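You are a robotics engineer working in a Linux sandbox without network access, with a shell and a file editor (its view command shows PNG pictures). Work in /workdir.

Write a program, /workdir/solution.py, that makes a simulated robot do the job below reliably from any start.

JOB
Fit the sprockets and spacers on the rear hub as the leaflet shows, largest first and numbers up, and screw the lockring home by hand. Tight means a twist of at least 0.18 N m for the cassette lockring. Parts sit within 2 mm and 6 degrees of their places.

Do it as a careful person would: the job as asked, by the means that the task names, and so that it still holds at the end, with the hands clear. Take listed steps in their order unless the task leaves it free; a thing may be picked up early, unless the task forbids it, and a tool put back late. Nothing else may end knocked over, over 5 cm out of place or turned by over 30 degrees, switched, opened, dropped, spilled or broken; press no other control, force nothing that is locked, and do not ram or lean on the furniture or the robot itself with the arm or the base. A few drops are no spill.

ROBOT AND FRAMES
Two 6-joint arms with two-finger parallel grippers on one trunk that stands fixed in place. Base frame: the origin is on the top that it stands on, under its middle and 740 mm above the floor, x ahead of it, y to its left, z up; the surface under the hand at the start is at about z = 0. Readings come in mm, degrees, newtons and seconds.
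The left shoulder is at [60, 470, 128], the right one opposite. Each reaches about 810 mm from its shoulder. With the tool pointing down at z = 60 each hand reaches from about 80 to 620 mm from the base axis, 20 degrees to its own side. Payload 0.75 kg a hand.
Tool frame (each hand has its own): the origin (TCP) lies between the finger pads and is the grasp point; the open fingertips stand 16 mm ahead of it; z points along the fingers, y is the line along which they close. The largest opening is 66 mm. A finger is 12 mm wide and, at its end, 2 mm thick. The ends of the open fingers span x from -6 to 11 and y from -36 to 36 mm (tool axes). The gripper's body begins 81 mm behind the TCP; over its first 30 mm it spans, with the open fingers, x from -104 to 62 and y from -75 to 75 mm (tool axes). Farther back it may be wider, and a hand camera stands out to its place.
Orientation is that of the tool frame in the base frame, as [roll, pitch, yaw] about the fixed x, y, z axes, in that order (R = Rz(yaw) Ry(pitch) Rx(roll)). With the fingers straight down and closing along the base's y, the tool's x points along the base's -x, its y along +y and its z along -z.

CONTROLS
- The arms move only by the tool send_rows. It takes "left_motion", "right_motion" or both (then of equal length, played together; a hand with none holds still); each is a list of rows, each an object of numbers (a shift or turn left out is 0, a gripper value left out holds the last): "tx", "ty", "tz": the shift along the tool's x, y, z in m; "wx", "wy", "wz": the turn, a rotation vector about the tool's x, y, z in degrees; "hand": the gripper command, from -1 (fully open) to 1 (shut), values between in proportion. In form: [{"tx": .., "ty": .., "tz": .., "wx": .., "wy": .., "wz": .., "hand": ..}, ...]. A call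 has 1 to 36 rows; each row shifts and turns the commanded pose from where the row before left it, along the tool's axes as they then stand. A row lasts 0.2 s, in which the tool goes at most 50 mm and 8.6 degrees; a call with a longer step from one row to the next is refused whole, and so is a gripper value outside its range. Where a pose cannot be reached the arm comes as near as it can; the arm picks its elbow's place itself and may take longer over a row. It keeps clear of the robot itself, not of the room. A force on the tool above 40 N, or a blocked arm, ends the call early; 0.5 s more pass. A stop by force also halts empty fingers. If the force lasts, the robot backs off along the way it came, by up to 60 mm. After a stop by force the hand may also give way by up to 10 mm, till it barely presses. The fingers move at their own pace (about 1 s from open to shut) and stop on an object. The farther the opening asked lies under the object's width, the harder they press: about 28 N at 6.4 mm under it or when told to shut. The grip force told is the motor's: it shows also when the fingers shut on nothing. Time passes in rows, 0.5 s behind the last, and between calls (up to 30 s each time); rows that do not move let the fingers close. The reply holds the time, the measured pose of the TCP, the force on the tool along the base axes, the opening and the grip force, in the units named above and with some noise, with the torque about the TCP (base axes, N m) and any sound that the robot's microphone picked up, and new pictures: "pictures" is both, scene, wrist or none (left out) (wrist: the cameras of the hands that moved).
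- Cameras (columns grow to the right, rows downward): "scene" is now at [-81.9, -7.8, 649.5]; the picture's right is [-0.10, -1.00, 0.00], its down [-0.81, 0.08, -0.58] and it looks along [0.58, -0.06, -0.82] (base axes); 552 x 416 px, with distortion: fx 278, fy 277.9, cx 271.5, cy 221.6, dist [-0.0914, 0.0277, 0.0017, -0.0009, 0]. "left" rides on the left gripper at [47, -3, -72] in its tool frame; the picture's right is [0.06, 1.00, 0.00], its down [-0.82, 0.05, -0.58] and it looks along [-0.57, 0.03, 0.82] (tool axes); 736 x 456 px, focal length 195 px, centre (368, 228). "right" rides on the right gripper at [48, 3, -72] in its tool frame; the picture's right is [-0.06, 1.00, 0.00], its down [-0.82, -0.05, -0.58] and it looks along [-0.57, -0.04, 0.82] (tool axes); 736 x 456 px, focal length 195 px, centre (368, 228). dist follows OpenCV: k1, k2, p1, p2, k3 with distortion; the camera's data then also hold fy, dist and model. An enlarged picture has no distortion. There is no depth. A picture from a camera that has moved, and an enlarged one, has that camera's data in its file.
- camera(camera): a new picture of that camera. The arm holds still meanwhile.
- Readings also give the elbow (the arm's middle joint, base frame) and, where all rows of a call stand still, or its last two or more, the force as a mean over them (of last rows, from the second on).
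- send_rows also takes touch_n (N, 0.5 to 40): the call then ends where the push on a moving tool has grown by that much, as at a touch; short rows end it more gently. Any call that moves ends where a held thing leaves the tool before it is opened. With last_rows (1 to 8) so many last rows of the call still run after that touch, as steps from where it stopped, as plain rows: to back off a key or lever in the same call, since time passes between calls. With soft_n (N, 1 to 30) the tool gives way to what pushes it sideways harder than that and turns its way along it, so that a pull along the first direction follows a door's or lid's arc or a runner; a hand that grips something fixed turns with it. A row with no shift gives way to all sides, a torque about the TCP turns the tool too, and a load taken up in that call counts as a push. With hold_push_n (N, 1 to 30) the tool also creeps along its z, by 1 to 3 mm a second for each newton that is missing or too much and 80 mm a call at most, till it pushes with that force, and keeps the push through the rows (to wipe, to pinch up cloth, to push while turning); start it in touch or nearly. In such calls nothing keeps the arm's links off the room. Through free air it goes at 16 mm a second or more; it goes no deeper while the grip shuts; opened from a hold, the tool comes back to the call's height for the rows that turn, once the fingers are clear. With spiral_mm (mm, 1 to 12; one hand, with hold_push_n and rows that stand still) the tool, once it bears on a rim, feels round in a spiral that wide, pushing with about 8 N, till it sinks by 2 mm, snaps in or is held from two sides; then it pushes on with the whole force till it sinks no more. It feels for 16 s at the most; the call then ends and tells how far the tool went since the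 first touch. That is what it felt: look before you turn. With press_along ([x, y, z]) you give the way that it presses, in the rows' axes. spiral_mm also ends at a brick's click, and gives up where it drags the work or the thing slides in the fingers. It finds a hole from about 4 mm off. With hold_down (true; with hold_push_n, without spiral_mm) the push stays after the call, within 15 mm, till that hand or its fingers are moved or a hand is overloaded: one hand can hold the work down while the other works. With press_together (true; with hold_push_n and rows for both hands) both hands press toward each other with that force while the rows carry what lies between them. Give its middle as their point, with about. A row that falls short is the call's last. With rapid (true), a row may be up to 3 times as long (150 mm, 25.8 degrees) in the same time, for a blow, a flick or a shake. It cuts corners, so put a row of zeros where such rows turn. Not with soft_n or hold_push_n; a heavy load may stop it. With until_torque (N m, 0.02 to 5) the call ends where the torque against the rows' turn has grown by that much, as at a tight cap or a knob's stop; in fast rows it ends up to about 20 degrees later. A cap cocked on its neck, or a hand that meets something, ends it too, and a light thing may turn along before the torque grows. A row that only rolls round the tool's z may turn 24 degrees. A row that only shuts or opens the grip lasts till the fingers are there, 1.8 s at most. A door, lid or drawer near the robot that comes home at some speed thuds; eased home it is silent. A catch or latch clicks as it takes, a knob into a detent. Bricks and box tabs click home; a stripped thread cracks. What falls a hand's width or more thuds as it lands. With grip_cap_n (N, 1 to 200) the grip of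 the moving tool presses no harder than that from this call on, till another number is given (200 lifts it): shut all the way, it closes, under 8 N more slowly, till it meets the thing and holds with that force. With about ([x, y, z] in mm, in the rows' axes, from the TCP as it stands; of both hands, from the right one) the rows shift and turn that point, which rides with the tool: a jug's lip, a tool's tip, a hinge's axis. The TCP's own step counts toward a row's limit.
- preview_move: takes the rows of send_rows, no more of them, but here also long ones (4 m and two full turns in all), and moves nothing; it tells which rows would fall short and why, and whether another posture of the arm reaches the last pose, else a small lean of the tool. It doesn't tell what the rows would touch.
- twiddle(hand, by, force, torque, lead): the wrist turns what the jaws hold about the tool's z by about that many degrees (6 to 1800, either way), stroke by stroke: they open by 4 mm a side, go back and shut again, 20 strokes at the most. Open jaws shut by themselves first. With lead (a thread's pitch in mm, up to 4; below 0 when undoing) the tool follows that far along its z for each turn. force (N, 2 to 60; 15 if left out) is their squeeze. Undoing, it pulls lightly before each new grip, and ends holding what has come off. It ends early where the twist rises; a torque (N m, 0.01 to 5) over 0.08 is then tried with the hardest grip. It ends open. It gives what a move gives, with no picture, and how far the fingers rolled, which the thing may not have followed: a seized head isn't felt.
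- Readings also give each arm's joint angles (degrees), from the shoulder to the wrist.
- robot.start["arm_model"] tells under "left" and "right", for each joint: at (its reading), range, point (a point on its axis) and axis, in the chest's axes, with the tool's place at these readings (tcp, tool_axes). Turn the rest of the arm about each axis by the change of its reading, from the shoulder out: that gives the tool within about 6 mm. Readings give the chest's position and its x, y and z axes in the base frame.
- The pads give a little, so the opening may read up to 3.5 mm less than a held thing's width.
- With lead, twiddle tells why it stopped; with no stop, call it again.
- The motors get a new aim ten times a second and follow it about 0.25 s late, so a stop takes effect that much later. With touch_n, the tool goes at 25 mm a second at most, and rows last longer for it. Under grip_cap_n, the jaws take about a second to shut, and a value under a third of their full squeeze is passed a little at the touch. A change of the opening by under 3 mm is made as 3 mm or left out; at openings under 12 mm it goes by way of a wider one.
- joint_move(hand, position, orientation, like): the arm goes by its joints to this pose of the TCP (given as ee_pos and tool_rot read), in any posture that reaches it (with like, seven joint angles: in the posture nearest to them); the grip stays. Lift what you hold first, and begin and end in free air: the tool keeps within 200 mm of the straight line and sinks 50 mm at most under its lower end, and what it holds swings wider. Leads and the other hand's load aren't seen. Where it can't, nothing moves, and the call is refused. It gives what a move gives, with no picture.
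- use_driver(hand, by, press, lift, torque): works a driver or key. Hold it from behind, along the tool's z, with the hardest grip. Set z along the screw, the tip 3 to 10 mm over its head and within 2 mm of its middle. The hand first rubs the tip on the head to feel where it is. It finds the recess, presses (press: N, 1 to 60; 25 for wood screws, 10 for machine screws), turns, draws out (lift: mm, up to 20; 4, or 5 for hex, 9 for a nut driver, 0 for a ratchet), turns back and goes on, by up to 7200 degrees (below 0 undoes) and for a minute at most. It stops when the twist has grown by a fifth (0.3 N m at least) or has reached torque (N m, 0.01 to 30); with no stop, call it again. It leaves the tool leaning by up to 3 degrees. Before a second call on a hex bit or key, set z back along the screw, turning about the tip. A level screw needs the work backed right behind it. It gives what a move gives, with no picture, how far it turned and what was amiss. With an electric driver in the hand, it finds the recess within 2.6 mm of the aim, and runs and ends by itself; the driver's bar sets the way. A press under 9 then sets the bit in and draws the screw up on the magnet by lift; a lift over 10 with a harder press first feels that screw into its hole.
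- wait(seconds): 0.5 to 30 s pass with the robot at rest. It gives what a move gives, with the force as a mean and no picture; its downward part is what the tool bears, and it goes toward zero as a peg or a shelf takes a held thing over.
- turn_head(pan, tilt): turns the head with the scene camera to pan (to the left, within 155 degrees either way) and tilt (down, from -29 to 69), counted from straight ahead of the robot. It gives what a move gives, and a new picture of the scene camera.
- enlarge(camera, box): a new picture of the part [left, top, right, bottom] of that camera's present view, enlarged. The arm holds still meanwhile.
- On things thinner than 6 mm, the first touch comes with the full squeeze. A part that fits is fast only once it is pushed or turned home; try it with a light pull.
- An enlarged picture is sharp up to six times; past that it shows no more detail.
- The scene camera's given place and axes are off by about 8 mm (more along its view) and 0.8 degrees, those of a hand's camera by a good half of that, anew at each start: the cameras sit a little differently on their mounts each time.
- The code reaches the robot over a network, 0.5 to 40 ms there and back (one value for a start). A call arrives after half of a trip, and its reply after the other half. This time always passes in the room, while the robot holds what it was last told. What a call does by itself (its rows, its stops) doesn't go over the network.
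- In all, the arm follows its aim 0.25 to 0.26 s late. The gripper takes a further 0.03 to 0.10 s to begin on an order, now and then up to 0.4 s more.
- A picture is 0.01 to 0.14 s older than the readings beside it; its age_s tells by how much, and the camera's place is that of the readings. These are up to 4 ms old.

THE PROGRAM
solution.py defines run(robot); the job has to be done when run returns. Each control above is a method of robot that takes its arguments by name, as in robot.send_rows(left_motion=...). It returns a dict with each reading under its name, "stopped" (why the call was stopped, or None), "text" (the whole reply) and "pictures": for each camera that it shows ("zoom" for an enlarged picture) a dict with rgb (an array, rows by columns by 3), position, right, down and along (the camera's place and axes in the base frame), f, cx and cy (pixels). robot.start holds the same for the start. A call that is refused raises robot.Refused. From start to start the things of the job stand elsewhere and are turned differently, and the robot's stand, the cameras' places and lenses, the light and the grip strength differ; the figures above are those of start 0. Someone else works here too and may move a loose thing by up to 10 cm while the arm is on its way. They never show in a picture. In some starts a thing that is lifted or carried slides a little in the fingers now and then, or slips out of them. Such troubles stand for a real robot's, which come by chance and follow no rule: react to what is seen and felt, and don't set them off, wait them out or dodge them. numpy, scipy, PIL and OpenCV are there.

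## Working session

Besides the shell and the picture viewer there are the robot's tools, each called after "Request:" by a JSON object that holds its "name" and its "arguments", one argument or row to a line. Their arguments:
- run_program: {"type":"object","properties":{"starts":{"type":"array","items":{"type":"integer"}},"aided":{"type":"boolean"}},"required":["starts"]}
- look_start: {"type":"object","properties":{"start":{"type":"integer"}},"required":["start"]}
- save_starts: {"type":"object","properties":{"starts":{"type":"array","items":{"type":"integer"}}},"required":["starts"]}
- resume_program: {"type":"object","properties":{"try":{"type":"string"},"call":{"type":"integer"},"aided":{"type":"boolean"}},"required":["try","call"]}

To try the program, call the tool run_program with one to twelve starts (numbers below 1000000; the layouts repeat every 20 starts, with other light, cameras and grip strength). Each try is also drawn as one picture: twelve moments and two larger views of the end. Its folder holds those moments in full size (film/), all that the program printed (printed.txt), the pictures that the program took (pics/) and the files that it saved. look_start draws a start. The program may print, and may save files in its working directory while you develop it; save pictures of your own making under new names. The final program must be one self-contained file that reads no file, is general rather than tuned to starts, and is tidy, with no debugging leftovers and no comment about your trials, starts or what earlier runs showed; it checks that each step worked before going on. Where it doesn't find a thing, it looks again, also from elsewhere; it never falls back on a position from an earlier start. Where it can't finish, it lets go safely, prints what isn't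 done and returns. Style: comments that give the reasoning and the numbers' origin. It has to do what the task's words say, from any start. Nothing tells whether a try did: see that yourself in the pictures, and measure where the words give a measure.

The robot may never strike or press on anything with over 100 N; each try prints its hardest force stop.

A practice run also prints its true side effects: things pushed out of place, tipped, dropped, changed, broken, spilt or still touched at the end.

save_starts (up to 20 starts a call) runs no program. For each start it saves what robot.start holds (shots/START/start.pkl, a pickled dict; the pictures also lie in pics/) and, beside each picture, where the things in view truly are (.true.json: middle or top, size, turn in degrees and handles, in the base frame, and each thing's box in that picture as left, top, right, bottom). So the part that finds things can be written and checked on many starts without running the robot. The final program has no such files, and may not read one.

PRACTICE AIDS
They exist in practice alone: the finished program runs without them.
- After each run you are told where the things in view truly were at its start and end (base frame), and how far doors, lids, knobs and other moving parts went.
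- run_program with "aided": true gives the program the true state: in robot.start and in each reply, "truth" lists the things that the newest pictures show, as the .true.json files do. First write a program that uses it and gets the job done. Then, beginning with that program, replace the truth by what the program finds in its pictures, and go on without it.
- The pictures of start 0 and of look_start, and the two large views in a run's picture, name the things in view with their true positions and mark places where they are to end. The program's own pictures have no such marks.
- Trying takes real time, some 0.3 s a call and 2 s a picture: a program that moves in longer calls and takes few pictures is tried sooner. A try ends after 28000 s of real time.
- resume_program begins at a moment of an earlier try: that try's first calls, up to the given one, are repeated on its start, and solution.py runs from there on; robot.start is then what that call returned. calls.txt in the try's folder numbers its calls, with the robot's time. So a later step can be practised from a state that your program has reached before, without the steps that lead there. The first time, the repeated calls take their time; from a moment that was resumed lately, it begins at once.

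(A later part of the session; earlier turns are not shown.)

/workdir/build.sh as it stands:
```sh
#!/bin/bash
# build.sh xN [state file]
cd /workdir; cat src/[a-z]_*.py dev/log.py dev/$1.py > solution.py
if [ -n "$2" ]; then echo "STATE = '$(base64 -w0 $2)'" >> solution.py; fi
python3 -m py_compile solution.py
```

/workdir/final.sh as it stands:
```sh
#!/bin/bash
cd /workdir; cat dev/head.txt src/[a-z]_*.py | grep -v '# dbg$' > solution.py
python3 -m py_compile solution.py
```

View /workdir/runs/059_start207/film.png

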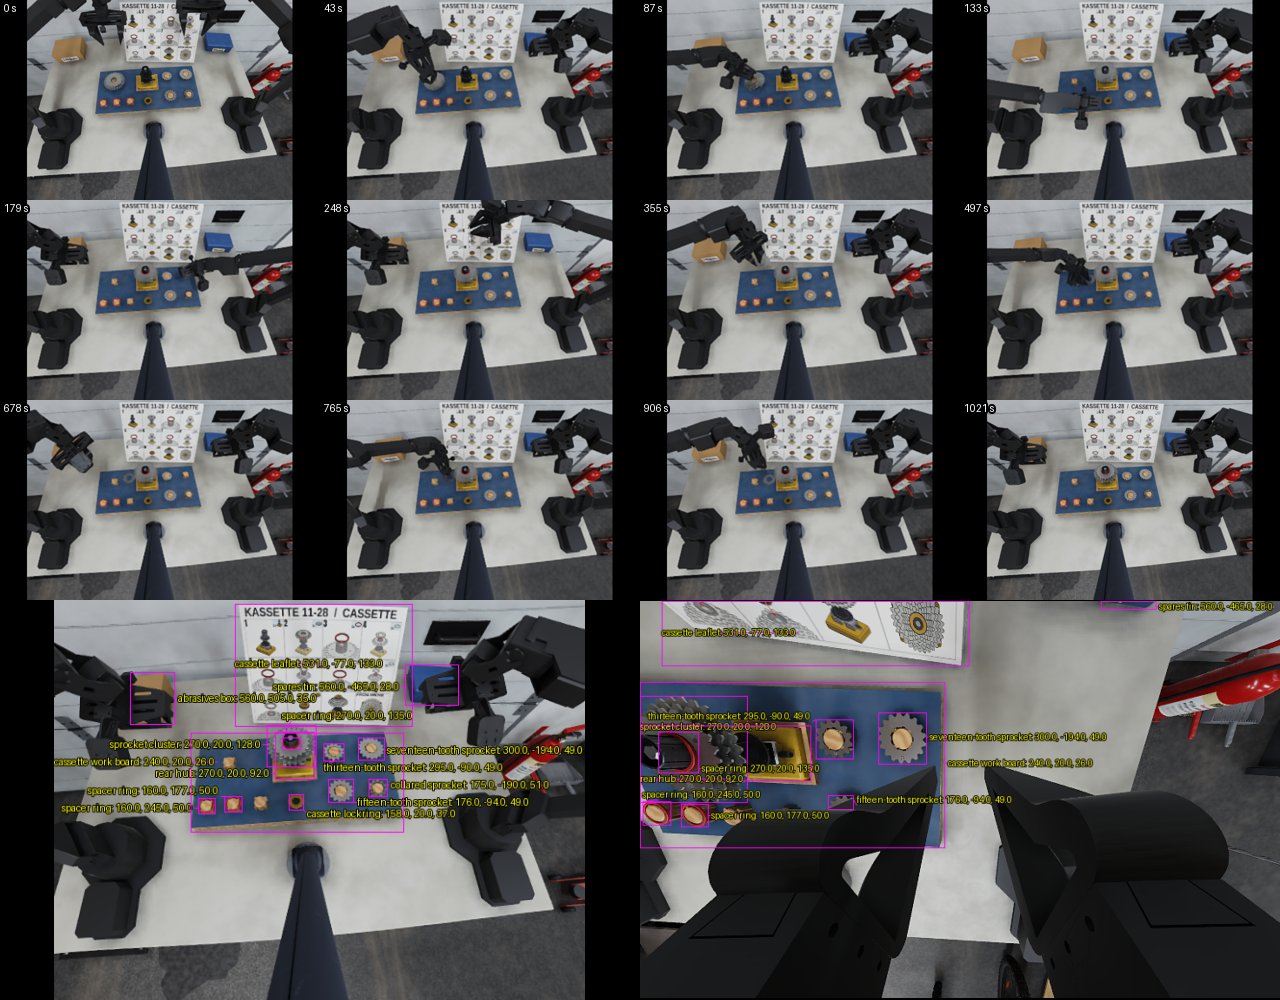

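View /workdir/runs/059_start208/film.png

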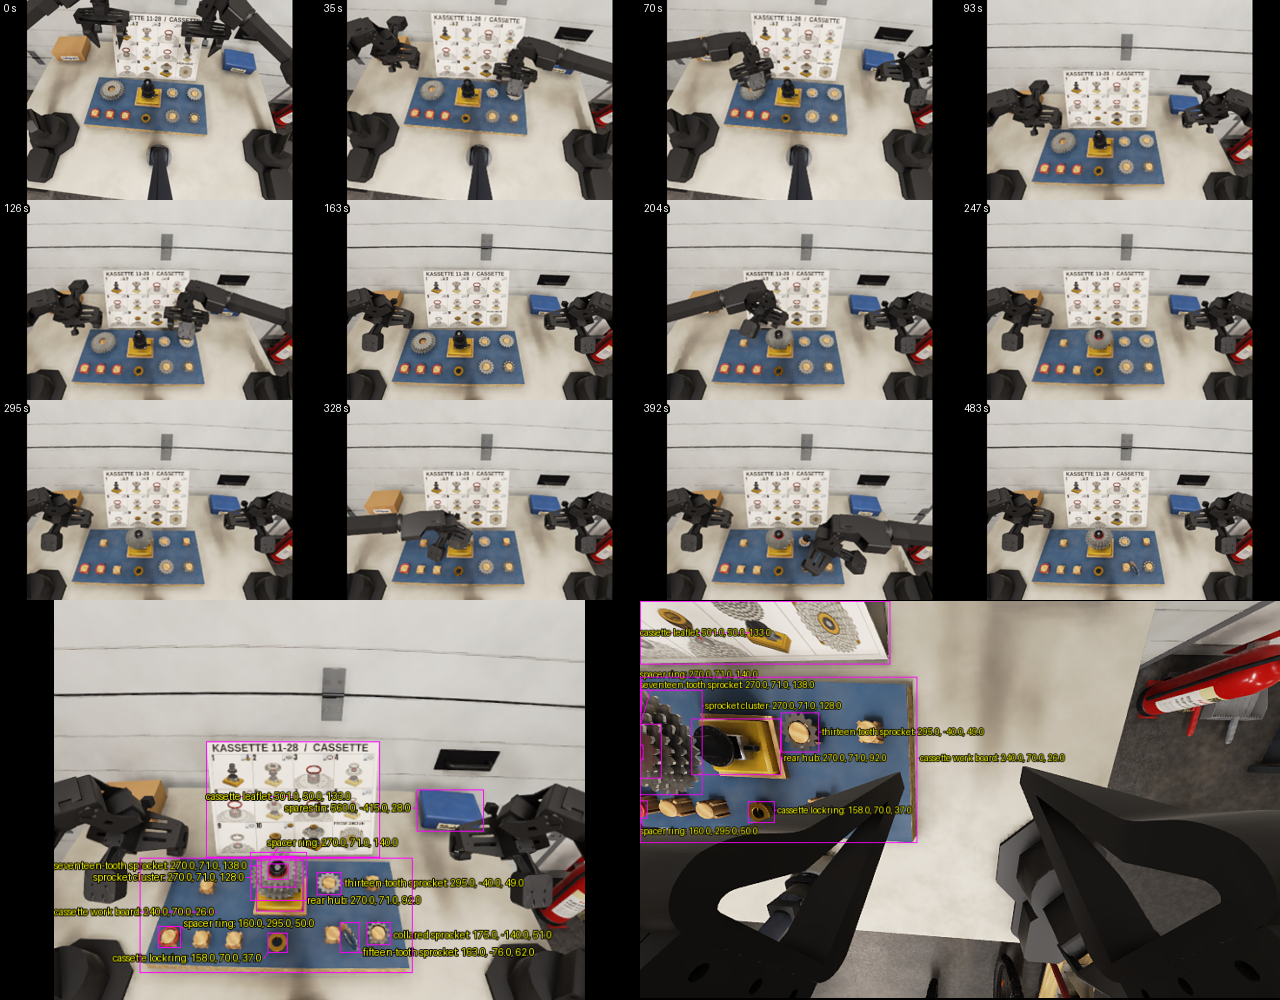

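```bash
cd /workdir; cp solution.py /tmp/solution059.py; ls runs/059_start207/pics/*.png | xargs -n1 basename | tr '\n' ' '; echo; ls runs/059_start208/pics/*.png | xargs -n1 basename | tr '\n' ' '; cat dev/replay.py dev/rl.py dev/show.py
```

```text
000_left.png 000_right.png 000_scene.png 005_right.png 008_right.png 011_right.png 013_right.png 016_right.png 018_right.png 021_right.png 026_left.png 028_left.png 031_left.png 033_left.png 036_left.png 038_left.png 041_left.png 044_scene.png 047_zoom.png 054_zoom.png 057_zoom.png 062_zoom.png 072_zoom.png 078_zoom.png 080_scene.png 083_zoom.png 091_zoom.png 094_zoom.png 099_zoom.png 104_zoom.png 109_zoom.png 112_scene.png 115_zoom.png 123_zoom.png 127_zoom.png 134_zoom.png 136_zoom.png 141_zoom.png 143_scene.png 146_zoom.png 147_zoom.png 152_zoom.png 158_zoom.png 163_zoom.png 169_zoom.png 178_zoom.png 181_zoom.png 193_zoom.png 194_zoom.png 199_zoom.png 204_zoom.png 209_zoom.png 219_zoom.png 220_zoom.png 225_zoom.png 230_zoom.png 233_zoom.png 245_zoom.png 246_zoom.png 251_zoom.png 256_zoom.png 260_zoom.png 271_zoom.png 272_zoom.png 276_zoom.png 288_zoom.png 289_zoom.png 294_zoom.png 301_zoom.png 305_zoom.png 316_zoom.png 317_zoom.png 322_zoom.png 328_zoom.png 337_scene.png 340_zoom.png 341_zoom.png 344_zoom.png 351_zoom.png 358_scene.png 361_zoom.png 362_zoom.png 366_zoom.png 376_zoom.png 378_zoom.png 389_zoom.png 390_zoom.png 394_zoom.png 399_zoom.png 403_zoom.png 413_zoom.png 415_zoom.png 418_zoom.png 424_zoom.png 428_zoom.png 438_zoom.png 439_zoom.png 442_zoom.png 448_zoom.png 452_zoom.png 463_zoom.png 464_zoom.png 468_zoom.png 473_zoom.png 477_zoom.png 
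000_left.png 000_right.png 000_scene.png 005_right.png 007_right.png 010_right.png 012_right.png 015_right.png 017_right.png 020_right.png 025_left.png 027_left.png 030_left.png 032_left.png 035_left.png 037_left.png 040_left.png 043_scene.png 051_right.png 054_right.png 057_right.png 059_right.png 062_right.png 064_right.png 066_right.png 071_left.png 074_left.png 076_left.png 079_left.png 081_left.png 084_left.png 086_left.png 089_scene.png 092_zoom.png 098_zoom.png 101_zoom.png 106_zoom.png 115_zoom.png 121_zoom.png 123_scene.png 126_zoom.png 132_zoom.png 135_zoom.png 139_zoom.png 144_zoom.png 149_zoom.png 152_scene.png 155_zoom.png 163_zoom.png 166_zoom.png 170_zoom.png 175_zoom.png 180_zoom.png 182_zoom.png 186_scene.png 189_zoom.png 194_zoom.png 198_zoom.png 202_zoom.png 206_zoom.png 212_zoom.png 214_scene.png 217_zoom.png 232_zoom.png 235_scene.png 238_zoom.png 239_zoom.png 240_zoom.png 242_zoom.png 243_zoom.png 244_zoom.png 247_zoom.png 248_zoom.png 249_zoom.png 253_zoom.png 254_zoom.png 255_zoom.png 257_zoom.png 258_zoom.png 259_zoom.png 261_zoom.png 262_zoom.png 263_zoom.png 266_zoom.png 267_zoom.png 268_zoom.png 271_zoom.png 273_zoom.png 274_zoom.png 277_zoom.png 278_zoom.png 279_zoom.png 282_zoom.png 283_zoom.png 284_zoom.png 287_zoom.png 288_zoom.png 290_zoom.png 294_zoom.png 295_zoom.png 296_zoom.png 299_zoom.png 300_zoom.png 301_zoom.png 305_zoom.png 306_zoom.png 307_zoom.png 310_zoom.png 311_zoom.png 312_zoom.png # replay(run, upto): plays a logged run into the present code; returns the Job as it stood
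exec(open('/workdir/dev/rl.py').read())
exec(open('/workdir/dev/log.py').read().replace('def run(robot)','def run_(robot)'))
class Stop(BaseException): pass
class Replay:
    def __init__(s,L,upto): s.L=L; s.start=L[0][2]; s.i=0; s.upto=upto; s.Refused=KeyError
    def __getattr__(s,name):
        def f(**k):
            s.i+=1
            if s.i>s.upto or s.L[s.i][0]!=name: raise Stop((s.i,name,s.L[min(s.i,len(s.L)-1)][0]))
            return s.L[s.i][2]
        return f
def replay(run,upto,verbose=True):
    global ROBOT
    L,N,rb=load(run); ROBOT=r=Logged(Replay(L,upto)); r.add=lambda n,k,x,add=r.add:(add(n,k,dict(x,pictures=None)))
    job=Job(r); *stack,ring=job.parts
    init=Trouble.__init__
    def spy(s,*a):
        if verbose: print(len(r.log)-1,a,[f.name for f in traceback.extract_stack()[2:-1]])
        Exception.__init__(s,*a)
    Trouble.__init__=spy
    try:
        job.survey(r.start['pictures']['scene'])
        for p in stack: job.fit(p)
        job.lock(ring)
    except Stop as e: print('stopped',e)
    except Failure as e: print('failure',e)
    return job,L
import pickle,time,sys,glob
exec(''.join(open(f).read() for f in sorted(glob.glob('/workdir/src/[a-z]_*.py'))))
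np.set_printoptions(precision=2,suppress=True,linewidth=190)
class Rb: pass
def load(run):
    L,N=pickle.load(open(glob.glob(f'/workdir/runs/{run}*/log.pkl')[0],'rb'))
    for nm,k,r in L:
        for c,p in (r.get('pictures') or {}).items(): p['rgb']=cv2.imdecode(p['rgb'],1)
    rb=Rb();rb.start=L[0][2]
    return L,N,rb
def sheet(ims,cols=2,out='/tmp/a.png',w=736,gamma=1):
    ims=[cv2.resize((255*(np.clip(i,0,255)/255.)**gamma).astype(np.uint8),(w,w*456//736),interpolation=cv2.INTER_AREA) for i in ims]
    ims+=[ims[0]*0]*(-len(ims)%cols)
    cv2.imwrite(out,np.vstack([np.hstack(ims[j:j+cols]) for j in range(0,len(ims),cols)])[...,::-1])
def overlay(v,shape,T,img=None,col=(0,255,0)):
    img=v.rgb.astype(np.uint8).copy() if img is None else img
    for e in shape:
        px,n,ok=v.trace(e.outline(apply(inverse(T),v.camera[:3,3])),e.along,T)
        for u in px[ok]: cv2.circle(img,(int(round(u[0]*16)),int(round(u[1]*16))),14,col,-1,cv2.LINE_AA,4)
    return img
def state(N,name,rb=None):
    i,t,k=[n for n in N if n[1]=='state' and n[2]['name']==name][-1]
    arms=[]
    for d in pickle.loads(k['arms']):
        a=Arm.__new__(Arm);a.__dict__.update(d);arms.append(a)
    return i,arms,pickle.loads(k['more'])
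exec(open('/workdir/dev/rl.py').read())
L,N,rb=load(sys.argv[1])
zs=[i for i,(nm,k,r) in enumerate(L) if 'zoom' in (r.get('pictures') or {})]
a=sys.argv[2]
sel=eval('zs[%s]'%a) if ':' in a else [int(x) for x in a.split(',')]
w=int(sys.argv[3]) if len(sys.argv)>3 else 500
ims=[]
for i in sel:
    for p in L[i][2]['pictures'].values():
        img=(255*(p['rgb']/255.)**.7).astype(np.uint8).copy()
        for j,t,k in N:
            if j==i and t=='fit': overlay(View(p,k['cam']),[Edges(P,A,None,W) for P,A,W in k['shape']],k['pose'],img,(255,0,255) if k['tag']=='hub' else (0,255,0))
        cv2.putText(img,str(i),(5,30),0,1,(255,0,0),2);ims.append(img)
sheet(ims,cols=min(len(ims),max(1,1500//w)),w=w)
```

```bash
cd /workdir && cat > dev/pics.py <<'EOF'
import sys,glob,cv2,numpy as np
run,a,b=sys.argv[1],int(sys.argv[2]),int(sys.argv[3]); w=int(sys.argv[4]) if len(sys.argv)>4 else 300
out=sys.argv[5] if len(sys.argv)>5 else '/tmp/a.png'
ims=[]
for f in sorted(glob.glob(f'/workdir/runs/{run}/pics/*.png')):
    n=int(f.split('/')[-1][:3])
    if a<=n<=b:
        im=cv2.resize((255*(cv2.imread(f)/255.)**.75).astype(np.uint8),(w,w*456//736),interpolation=cv2.INTER_AREA)
        cv2.putText(im,str(n),(3,16),0,.55,(0,0,255),2); ims.append(im)
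c=max(1,1500//w); ims+=[ims[0]*0]*(-len(ims)%c)
cv2.imwrite(out,np.vstack([np.hstack(ims[j:j+c]) for j in range(0,len(ims),c)]))
EOF
python3 dev/pics.py 059_start207 123 477 214 /tmp/a.png; python3 dev/pics.py 059_start208 214 250 370 /tmp/b.png; sed -n '200,225p' runs/059_start208/calls.txt | tr '\n' ';'
```

```text
200 363.5 s send_rows;201 365.6 s send_rows;202 365.6 s enlarge;203 368.2 s send_rows;204 371.7 s send_rows;205 371.7 s camera;206 375.7 s send_rows;207 376.8 s send_rows;208 377.5 s enlarge;209 377.8 s enlarge;210 378.1 s enlarge;211 380.2 s send_rows;212 380.9 s enlarge;213 383.4 s enlarge;214 383.8 s enlarge;215 386.2 s send_rows;216 387.3 s send_rows;217 387.9 s enlarge;218 388.3 s enlarge;219 388.6 s enlarge;220 391.0 s send_rows;221 392.1 s send_rows;222 392.8 s enlarge;223 393.1 s enlarge;224 393.5 s enlarge;225 395.7 s send_rows;
```

View /tmp/a.png

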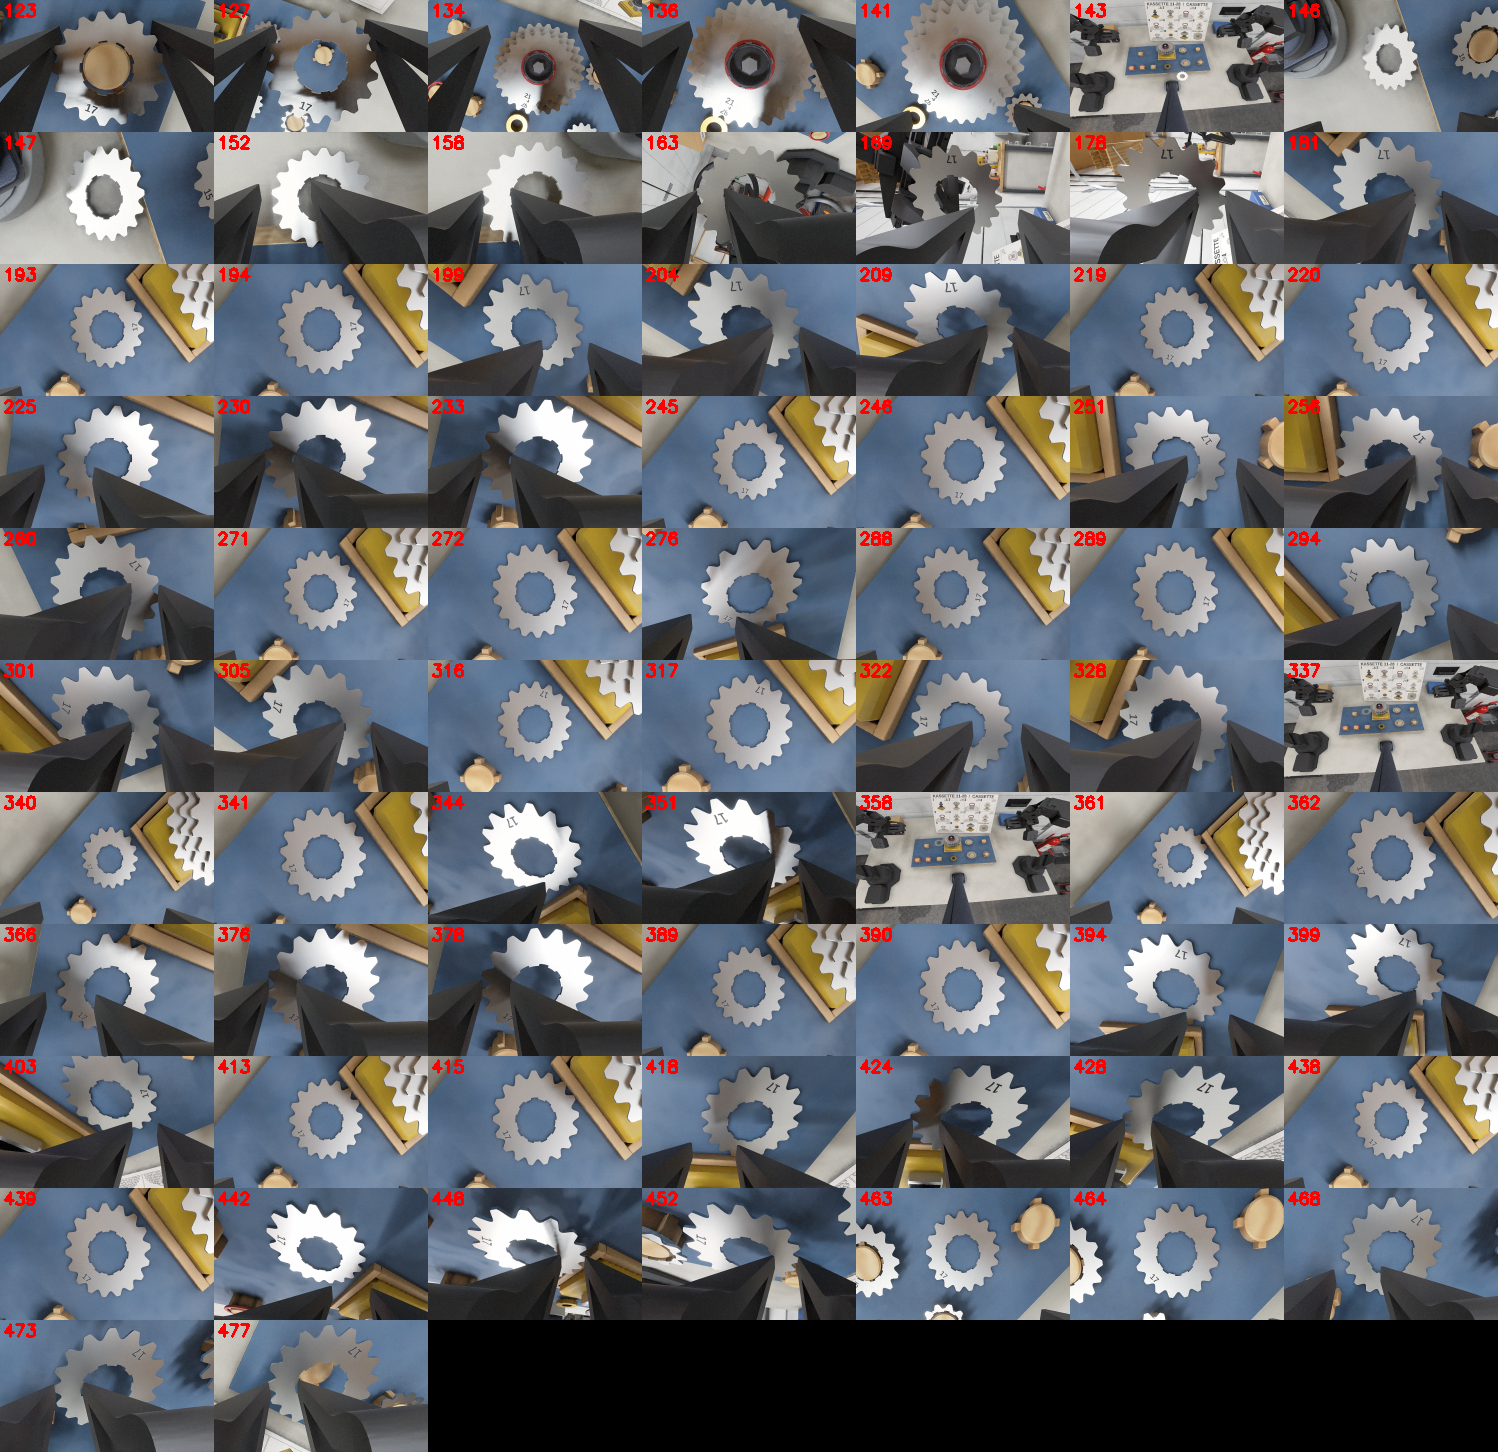

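View /tmp/b.png

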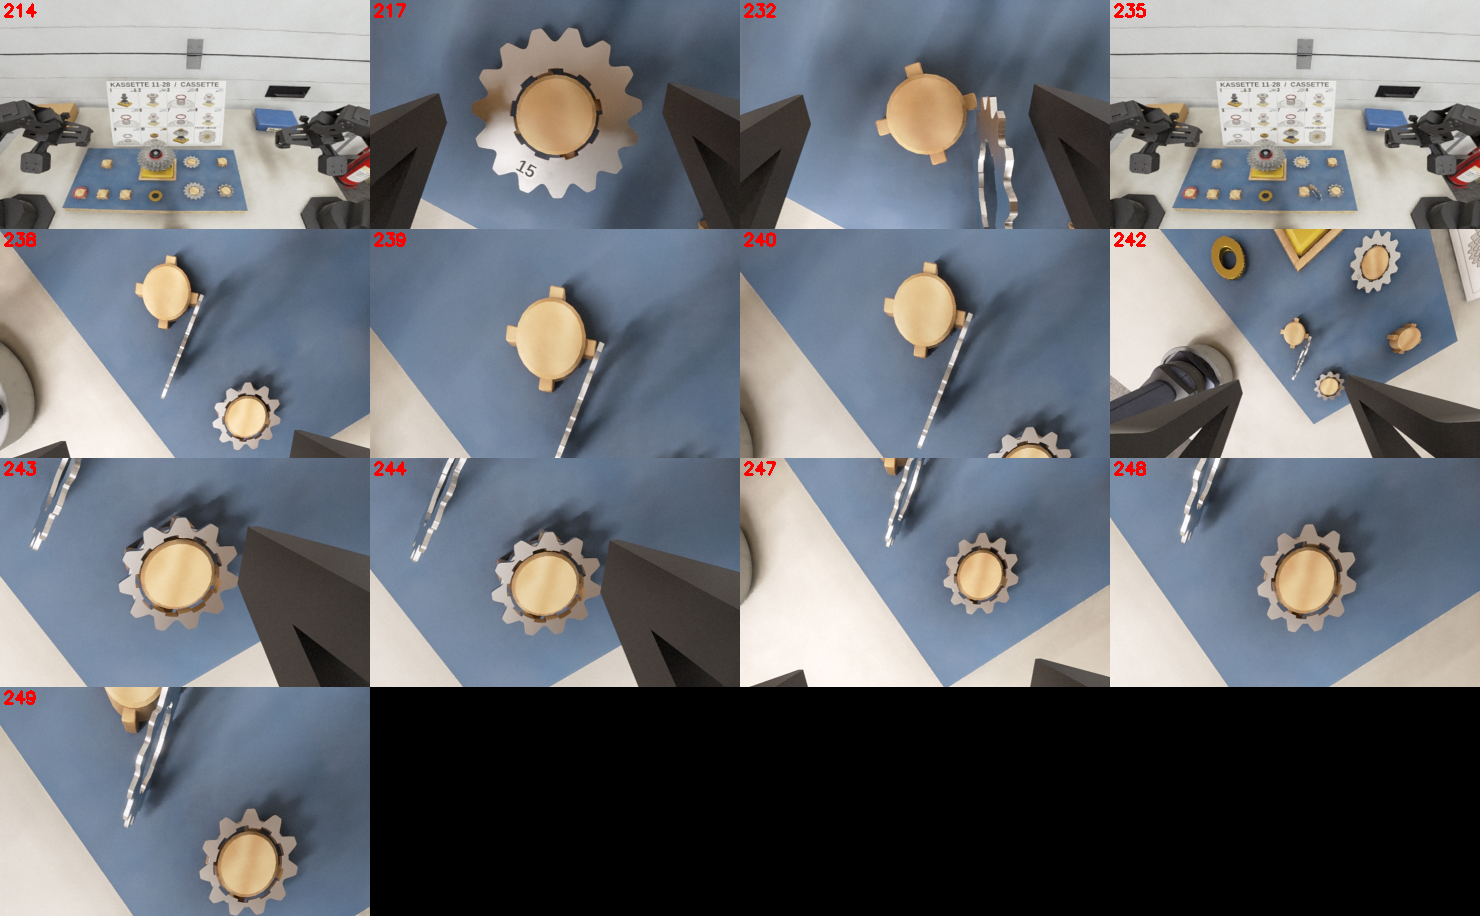

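```bash
cd /workdir && sed -n '180,206p' runs/059_start208/calls.txt | tr '\n' ';'; echo; cat runs/059_start208/pics/217_zoom.json | head -c 900; echo; ls runs/059_start208/film; for d in runs/05[4-8]_start*; do f=$d/lines.txt; [ -f $f ] || continue; echo -n "$(basename $d) "; sed -n '/== *15-tooth/,/== *third/p' $f | egrep "not settled|grip:|TROUBLE" | cut -c5-90 | tr '\n' '|'; echo; done
```

```text
180 327.6 s send_rows;181 329.3 s send_rows;182 330.4 s send_rows;183 330.5 s enlarge;184 333.2 s send_rows;185 333.3 s camera;186 336.9 s send_rows;187 339.0 s send_rows;188 339.0 s enlarge;189 340.3 s send_rows;190 342.6 s send_rows;191 343.8 s send_rows;192 344.9 s send_rows;193 346.8 s send_rows;194 347.9 s send_rows;195 355.0 s send_rows;196 356.1 s send_rows;197 358.1 s send_rows;198 360.0 s send_rows;199 362.3 s send_rows;200 363.5 s send_rows;201 365.6 s send_rows;202 365.6 s enlarge;203 368.2 s send_rows;204 371.7 s send_rows;205 371.7 s camera;206 375.7 s send_rows;
{"position": [179.1, -49.1, 169.5], "right": [0.477, -0.8782, -0.0358], "down": [-0.8661, -0.4766, 0.1506], "along": [-0.1493, -0.0408, -0.9879], "f": 631.2, "cx": 359.9, "cy": 287.8, "age_s": 0.033}
00_0s.png
01_35s.png
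02_70s.png
03_93s.png
04_126s.png
05_163s.png
06_204s.png
07_247s.png
08_295s.png
09_328s.png
10_392s.png
11_483s.png
054_start36    grip: depth 0.4 tilt 0.2 61.7|
054_start40    grip: depth -0.3 tilt 0.3 61.7|
054_start42    grip: depth -0.1 tilt 0.3 61.5|
054_start49    grip: depth 0.8 tilt 0.3 61.9|
054_start51    grip: depth 1.3 tilt 0.8 61.7|TROUBLE the right arm was stopped: stopped in row 8 (right hand): the held thing left |   not settled [0.75 0.56 2.33] [ 0.3  1.3 10.8]|   not settled [0.56 0.1  0.1 ] [1.8 4.2 8.7]|   grip: depth 1.1 tilt 0.8 61.7|
054_start55    grip: depth 0.7 tilt 0.1 61.6|
055_start12 
055_start15 TROUBLE the right arm finds no posture|   grip: depth 1.1 tilt 0.2 61.9|TROUBLE the 15-tooth sprocket does not go on|   grip: depth 0.3 tilt 0.1 61.9|TROUBLE the 15-tooth sprocket does not go on|   grip: depth 0.4 tilt 0.1 61.9|   grip: depth 0.4 tilt 1.0 40.5|
055_start4    grip: depth 0.4 tilt 0.8 61.5|TROUBLE the 15-tooth sprocket does not go on|   grip: depth 2.0 tilt 1.2 61.5|   grip: depth 0.5 tilt 1.1 40.2|   not settled [ 1.22 -1.18  2.95] [ 0.6 -2.7 12.1]|
056_start60    grip: depth -0.7 tilt 0.2 61.7|
056_start61    grip: depth 0.4 tilt 0.1 61.8|
056_start66 
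056_start67    grip: depth 0.2 tilt 0.1 61.8|
056_start70    grip: depth 0.1 tilt 0.0 61.9|
056_start72    grip: depth 0.2 tilt 0.3 61.5|
056_start74    grip: depth 1.3 tilt 0.3 61.7|
056_start77    grip: depth -0.2 tilt 0.2 61.8|
056_start78    grip: depth 1.1 tilt 0.3 61.6|
056_start79    grip: depth 0.5 tilt 0.1 61.9|
057_start66    grip: depth 1.7 tilt 0.5 61.6|
057_start68    grip: depth -1.2 tilt 0.1 61.6|
057_start70    grip: depth 0.8 tilt 0.6 61.9|
057_start71    grip: depth 2.4 tilt 0.8 61.6|TROUBLE the 15-tooth sprocket sits badly in the fingers|   grip: depth 2.1 tilt 0.5 61.6|
057_start75    grip: depth 1.0 tilt 0.0 61.7|
057_start76    grip: depth 0.4 tilt 0.4 61.7|
057_start80    grip: depth -0.3 tilt 0.5 61.6|
057_start86    grip: depth 2.0 tilt 0.3 61.6|
058_start100    grip: depth -0.4 tilt 0.5 61.8|
058_start106    grip: depth 2.8 tilt 0.4 61.8|TROUBLE the 15-tooth sprocket sits badly in the fingers|   grip: depth 2.4 tilt 0.6 61.8|TROUBLE the 15-tooth sprocket sits badly in the fingers|   grip: depth 2.1 tilt 0.3 61.8|
058_start116    grip: depth 1.5 tilt 0.5 61.7|
058_start75    grip: depth -0.1 tilt 0.3 61.7|
058_start80    grip: depth 0.2 tilt 0.4 61.6|
058_start86    grip: depth 1.1 tilt 0.5 61.6|
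058_start95    grip: depth 1.2 tilt 0.2 61.8|
058_start96    grip: depth -0.2 tilt 0.4 61.6|
```

```bash
cd /workdir && ./build.sh none && echo built
```

```text
built
```

Request:
{"name": "run_program", "arguments": {
  "starts": [207,208],
  "aided": true
}}

```text
start 207: the program ran to its end; ended at 671 s after 384 calls; force stops 0; side effects: none; picture: runs/060_start207/film.png
truly, at the start (base frame, mm): sprocket cluster middle [285.0, 195.0, 54.0], turned -90.0 degrees; spacer ring middle [160.0, 245.0, 50.0], turned -90.0 degrees; seventeen-tooth sprocket middle [300.0, -195.0, 49.0], turned -90.0 degrees; spacer ring middle [160.0, 177.0, 50.0], turned -90.0 degrees; fifteen-tooth sprocket middle [175.0, -95.0, 49.0], turned -90.0 degrees; spacer ring middle [160.0, 109.0, 50.0], turned -90.0 degrees; thirteen-tooth sprocket middle [295.0, -90.0, 49.0], turned -90.0 degrees; collared sprocket middle [175.0, -190.0, 51.0], turned -90.0 degrees; cassette lockring middle [158.0, 20.0, 37.0], turned -90.0 degrees; rear hub middle [270.0, 20.0, 92.0], turned -90.0 degrees; cassette work board middle [240.0, 20.0, 26.0], turned -90.0 degrees; cassette leaflet middle [531.0, -77.0, 133.0], turned -95.0 degrees
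truly, at the end (base frame, mm): sprocket cluster middle [270.0, 21.0, 128.0], turned -91.0 degrees; spacer ring middle [270.0, 21.0, 145.0], turned -112.0 degrees; seventeen-tooth sprocket middle [270.0, 21.0, 138.0], turned -90.0 degrees; spacer ring middle [270.0, 21.0, 140.0], turned -111.0 degrees; fifteen-tooth sprocket middle [270.0, 21.0, 143.0], turned -91.0 degrees; spacer ring middle [270.0, 21.0, 135.0], turned -113.0 degrees; thirteen-tooth sprocket middle [270.0, 21.0, 148.0], turned -91.0 degrees; collared sprocket middle [270.0, 21.0, 151.0], turned -91.0 degrees; cassette lockring middle [270.0, 21.0, 155.0], turned 104.0 degrees; rear hub middle [270.0, 21.0, 92.0], turned -90.0 degrees; cassette work board middle [240.0, 20.0, 26.0], turned -90.0 degrees; cassette leaflet middle [531.0, -77.0, 133.0], turned -95.0 degrees; spares tin middle [560.0, -465.0, 28.0], turned -96.0 degrees; abrasives box middle [560.0, 505.0, 35.0], turned -86.0 degrees
All parts are fitted.  The lockring stood firm at a twist reading of 0.42 N m.
384 DONE

start 208: the program ran to its end; ended at 755 s after 412 calls; force stops 0; side effects: none; picture: runs/060_start208/film.png
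truly, at the start (base frame, mm): sprocket cluster middle [285.0, 245.0, 54.0], turned -90.0 degrees; spacer ring middle [160.0, 295.0, 50.0], turned -90.0 degrees; seventeen-tooth sprocket middle [300.0, -145.0, 49.0], turned -90.0 degrees; spacer ring middle [160.0, 227.0, 50.0], turned -90.0 degrees; fifteen-tooth sprocket middle [175.0, -45.0, 49.0], turned -90.0 degrees; spacer ring middle [160.0, 159.0, 50.0], turned -90.0 degrees; thirteen-tooth sprocket middle [295.0, -40.0, 49.0], turned -90.0 degrees; collared sprocket middle [175.0, -140.0, 51.0], turned -90.0 degrees; cassette lockring middle [158.0, 70.0, 37.0], turned -90.0 degrees; rear hub middle [270.0, 70.0, 92.0], turned -90.0 degrees; cassette leaflet middle [501.0, 50.0, 133.0], turned -88.0 degrees; cassette work board middle [240.0, 70.0, 26.0], turned -90.0 degrees; spares tin middle [560.0, -415.0, 28.0], turned -96.0 degrees
truly, at the end (base frame, mm): sprocket cluster middle [269.0, 72.0, 128.0], turned -90.0 degrees; seventeen-tooth sprocket middle [269.0, 72.0, 138.0], turned -91.0 degrees; spacer ring middle [269.0, 72.0, 140.0], turned -106.0 degrees; fifteen-tooth sprocket middle [269.0, 72.0, 143.0], turned -91.0 degrees; spacer ring middle [269.0, 72.0, 135.0], turned -106.0 degrees; thirteen-tooth sprocket middle [269.0, 72.0, 148.0], turned -91.0 degrees; collared sprocket middle [269.0, 72.0, 151.0], turned -91.0 degrees; cassette lockring middle [270.0, 71.0, 155.0], turned 115.0 degrees; rear hub middle [270.0, 71.0, 92.0], turned -90.0 degrees; cassette work board middle [240.0, 70.0, 26.0], turned -90.0 degrees; cassette leaflet middle [501.0, 50.0, 133.0], turned -88.0 degrees; spares tin middle [560.0, -415.0, 28.0], turned -96.0 degrees
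All parts are fitted.  The lockring stood firm at a twist reading of 0.30 N m.
412 DONE
```

```bash
cd /workdir && cat > solution.py <<'EOF'
def run(robot):
    s = robot.start
    print(s.get("text", "")[:900])
    r = robot.camera(camera="right")
    print([t for t in r.get("truth", []) if "fifteen" in t["name"]])
    robot.camera(camera="scene")
EOF
```

```text
(no output)
```

Request:
{"name": "resume_program", "arguments": {
  "try": "059_start208",
  "call": 194,
  "aided": true
}}

```text
start 208: the program ran to its end; ended at 348 s after 2 calls; force stops 0; side effects: cs is still touched; picture: runs/061_start208/film.png
truly, at the start (base frame, mm): sprocket cluster middle [285.0, 245.0, 54.0], turned -90.0 degrees; spacer ring middle [160.0, 295.0, 50.0], turned -90.0 degrees; seventeen-tooth sprocket middle [300.0, -145.0, 49.0], turned -90.0 degrees; spacer ring middle [160.0, 227.0, 50.0], turned -90.0 degrees; fifteen-tooth sprocket middle [175.0, -45.0, 49.0], turned -90.0 degrees; spacer ring middle [160.0, 159.0, 50.0], turned -90.0 degrees; thirteen-tooth sprocket middle [295.0, -40.0, 49.0], turned -90.0 degrees; collared sprocket middle [175.0, -140.0, 51.0], turned -90.0 degrees; cassette lockring middle [158.0, 70.0, 37.0], turned -90.0 degrees; rear hub middle [270.0, 70.0, 92.0], turned -90.0 degrees; cassette leaflet middle [501.0, 50.0, 133.0], turned -88.0 degrees; cassette work board middle [240.0, 70.0, 26.0], turned -90.0 degrees; spares tin middle [560.0, -415.0, 28.0], turned -96.0 degrees
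truly, at the end (base frame, mm): sprocket cluster middle [270.0, 71.0, 128.0], turned -89.0 degrees; spacer ring middle [160.0, 295.0, 50.0], turned -90.0 degrees; seventeen-tooth sprocket middle [270.0, 71.0, 138.0], turned -89.0 degrees; spacer ring middle [270.0, 71.0, 140.0], turned -107.0 degrees; fifteen-tooth sprocket middle [169.0, -55.0, 48.0], turned -68.0 degrees; spacer ring middle [270.0, 71.0, 135.0], turned -105.0 degrees; thirteen-tooth sprocket middle [295.0, -40.0, 49.0], turned -90.0 degrees; collared sprocket middle [175.0, -140.0, 51.0], turned -90.0 degrees; cassette lockring middle [158.0, 70.0, 37.0], turned -90.0 degrees; cassette work board middle [240.0, 70.0, 26.0], turned -90.0 degrees; rear hub middle [270.0, 71.0, 92.0], turned -90.0 degrees; cassette leaflet middle [501.0, 50.0, 133.0], turned -88.0 degrees
clock: 347.9
left_ee_pos: [250.5, 263.5, 233.6]
left_tool_rot: [178.6, -22.6, -6.8]
left_force: [0.8, -2.0, -1.0]
left_mean force: [1.15, -2.14, 0.5]
left_moment: [-0.04, -0.08, -0.01]
left_opening: 51.4
left_gripper_force: 0.1
left_joint angles: [59.2, -25.6, 0.0, 116.8, -17.6, 74.0, -125.3]
left_elbow: [21.1, 535.0, 423.9]
right_ee_pos: [168.5, -52.6, 55.8]
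right_tool_rot: [-179.2, -26.6, 31.1]
right_force: [0.3, 1.3, 1.9]
right_mean force: [0.48, 0.93, 2.03]
right_moment: [0.02, 0.08, -0.01]
right_opening: 65.9
right_gripper_force: 0.1
right_joint angles: [84.9, 12.9, 0.0, 112.3, -31.8, 42.1, -104.9]
right_elbow: [71.1, -346.0, 406.8]
right joints allow a turn about the tool's z of: [280.0, -70.0]
chest position: [-0.1, -0.0, 128.1]
chest axes: [[1.0, 0.0, 0.0], [0.0, 1.0, 0.0], [0.0, 0.0, 1.0]]
head pan, tilt: [0.0, 45.0]
[{'name': 'fifteen-tooth sprocket', 'centre': [169.0, -55.0, 48.0], 'size': [63.0, 63.0, 2.0], 'yaw': -68.0, 'tilt': 34, 'foot_top_z': [23.0, 74.0]}]
```

```bash
cd /workdir && ./final.sh && cmp solution.py /tmp/solution059.py && echo restored; ls runs/061_start208/pics | tail -8; for d in runs/05[6-8]_start* runs/060*; do f=$d/lines.txt; sed -n '/== *15-tooth/,/== *third/p' $f | egrep -m2 "located| held " | cut -c14-125 | tr '\n' ' ' | awk -v d=$(basename $d) '{print d, $0}' | cut -c1-200; done
```

```text
restored
228_right.json
228_right.png
229_scene.json
229_scene.png
056_start60  [-64.55 -115.50 47.69 | 0.0 -0.2 -0.1] sh 0.98  [-64.51 -114.61 47.66 | 0.0 -0.3 0.2] sh 0.92 moved [ 0.04  0.88 -0.34  0.04 -0.3   0.31] 61.7 
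056_start61  [-64.63 -114.60 48.67 | 0.0 0.0 0.0] sh 0.99  [-64.53 -114.34 48.86 | 0.1 -0.0 0.1] sh 0.92 moved [ 0.1   0.25  0.86  0.1  -0.01  0.12] 61.8 
056_start67  [-64.71 -115.15 48.06 | 0.0 -0.1 -0.0] sh 0.86  [-64.53 -115.31 48.24 | 0.0 -0.2 0.0] sh 0.74 moved [ 0.18 -0.16  0.24  0.01 -0.23  0.05] 61.8 
056_start70  [-65.08 -115.09 47.51 | 0.0 -0.1 0.0] sh 0.96  [-64.82 -114.88 47.74 | -0.0 -0.2 0.1] sh 0.92 moved [ 0.26  0.21 -0.26 -0.01 -0.24  0.03] 61.9 
056_start72  [-64.68 -115.11 48.04 | 0.1 0.0 -0.0] sh 0.98  [-64.62 -115.07 47.97 | 0.2 -0.0 0.1] sh 0.91 moved [ 0.06  0.04 -0.03  0.23 -0.04  0.1 ] 61.5 
056_start74  [-64.58 -114.44 48.67 | -0.0 0.1 0.0] sh 0.97  [-64.62 -114.37 48.57 | -0.0 0.3 0.2] sh 0.86 moved [-0.04  0.07  0.57 -0.01  0.26  0.16] 61.7 
056_start77  [-64.89 -115.37 47.76 | -0.0 0.0 -0.0] sh 0.98  [-65.01 -114.46 47.90 | 0.2 0.1 0.3] sh 0.89 moved [-0.12  0.9  -0.1   0.25  0.06  0.35] 61.8 
056_start78  [-64.39 -115.04 48.53 | 0.0 0.0 0.0] sh 0.99  [-64.12 -115.09 48.48 | 0.2 -0.2 0.2] sh 0.90 moved [ 0.27 -0.05  0.48  0.19 -0.16  0.22] 61.6 
056_start79  [-64.76 -115.27 48.62 | 0.0 0.0 0.0] sh 0.96  [-64.77 -115.23 48.43 | 0.1 -0.3 0.1] sh 0.90 moved [-0.01  0.04  0.43  0.08 -0.33  0.11] 61.9 
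057_start66  [-64.34 -114.66 48.94 | 0.1 0.1 -0.0] sh 0.98  [-63.49 -115.26 48.97 | 0.1 0.3 0.1] sh 0.86 moved [ 0.85 -0.6   0.97  0.13  0.28  0.1 ] 61.6 
057_start68  [-64.63 -115.56 47.59 | 0.0 -0.1 -0.0] sh 0.99  [-64.63 -115.40 47.58 | 0.0 -0.1 -0.1] sh 0.91 moved [-0.    0.16 -0.42  0.03 -0.14 -0.05] 61.6 
057_start70  [-64.85 -115.42 47.72 | -0.0 -0.1 0.0] sh 0.96  [-64.78 -114.47 48.23 | 0.1 -0.3 0.6] sh 0.89 moved [ 0.07  0.96  0.23  0.09 -0.32  0.6 ] 61.9 
057_start71  [-64.77 -114.03 49.45 | 0.0 0.4 0.1] sh 0.98  [-64.58 -114.61 49.55 | 0.1 0.7 -0.0] sh 0.89 moved [ 0.19 -0.58  1.55  0.06  0.72 -0.07] 61.6 
057_start75  [-64.95 -115.07 47.81 | -0.0 -0.1 0.0] sh 0.98  [-65.44 -113.96 48.09 | -0.0 -0.0 0.3] sh 0.92 moved [-0.49  1.11  0.09 -0.01 -0.01  0.28] 61.7 
057_start76  [-64.38 -114.68 48.97 | 0.1 0.1 0.0] sh 0.93  [-64.96 -113.75 49.17 | -0.1 0.2 0.1] sh 0.87 moved [-0.58  0.93  1.17 -0.09  0.22  0.11] 61.7 
057_start80  [-64.51 -115.40 47.60 | 0.0 -0.2 -0.0] sh 0.97  [-64.88 -114.91 47.55 | -0.1 -0.5 -0.1] sh 0.92 moved [-0.37  0.48 -0.45 -0.05 -0.55 -0.07] 61.6 
057_start86  [-64.14 -114.29 49.52 | 0.1 0.2 0.0] sh 0.99  [-64.04 -114.35 49.62 | -0.0 0.3 -0.1] sh 0.88 moved [ 0.11 -0.06  1.62 -0.03  0.35 -0.06] 61.6 
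058_start100  [-64.62 -115.68 47.24 | 0.0 -0.3 0.1] sh 0.98  [-64.34 -114.84 47.98 | 0.1 -0.4 -0.1] sh 0.85 moved [ 0.29  0.84 -0.02  0.15 -0.41 -0.24] 61.8 
058_start106  [-64.27 -113.02 49.80 | 0.1 0.2 -0.1] sh 0.97  [-63.55 -114.42 49.69 | 0.1 0.2 -0.0] sh 0.86 moved [ 0.73 -1.4   1.69  0.12  0.18  0.09] 61.8 
058_start116  [-64.27 -114.46 48.38 | 0.0 0.1 -0.1] sh 0.95  [-63.73 -114.04 48.45 | -0.1 0.1 0.2] sh 0.81 moved [ 0.54  0.43  0.45 -0.07  0.15  0.23] 61.7 
058_start75  [-64.44 -114.98 48.05 | -0.0 -0.0 -0.0] sh 0.98  [-64.15 -114.90 48.21 | -0.0 0.1 0.0] sh 0.90 moved [ 0.29  0.08  0.21 -0.02  0.07  0.04] 61.7 
058_start80  [-65.12 -115.29 47.57 | -0.0 -0.2 -0.0] sh 0.97  [-65.79 -114.81 47.46 | -0.1 -0.4 -0.0] sh 0.89 moved [-0.68  0.48 -0.54 -0.09 -0.41  0.02] 61.6 
058_start86  [-65.04 -114.45 49.49 | 0.1 0.1 0.1] sh 0.98  [-64.89 -114.20 49.59 | -0.1 0.3 -0.1] sh 0.88 moved [ 0.15  0.25  1.59 -0.12  0.29 -0.16] 61.6 
058_start95  [-64.67 -115.11 48.70 | 0.1 -0.0 0.0] sh 0.97  [-64.56 -115.49 48.78 | 0.1 -0.1 0.0] sh 0.87 moved [ 0.11 -0.37  0.78  0.09 -0.07  0.01] 61.8 
058_start96  [-65.17 -114.72 48.36 | -0.0 0.1 0.0] sh 0.99  [-64.85 -115.07 48.57 | -0.2 0.1 0.0] sh 0.93 moved [ 0.32 -0.35  0.57 -0.19  0.14 -0.01] 61.6 
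060_start207  [-64.61 -114.80 47.55 | -0.0 -0.1 -0.0] sh 0.98  [-64.50 -114.69 47.78 | 0.0 -0.1 0.0] sh 0.91 moved [ 0.1   0.1  -0.22  0.04 -0.08  0.06] 61.6 
060_start208  [-64.75 -115.59 47.74 | 0.1 -0.1 -0.1] sh 0.98  [-64.77 -114.38 47.87 | 0.1 -0.1 0.3] sh 0.93 moved [-0.02  1.21 -0.13  0.1  -0.14  0.39] 61.8 
```

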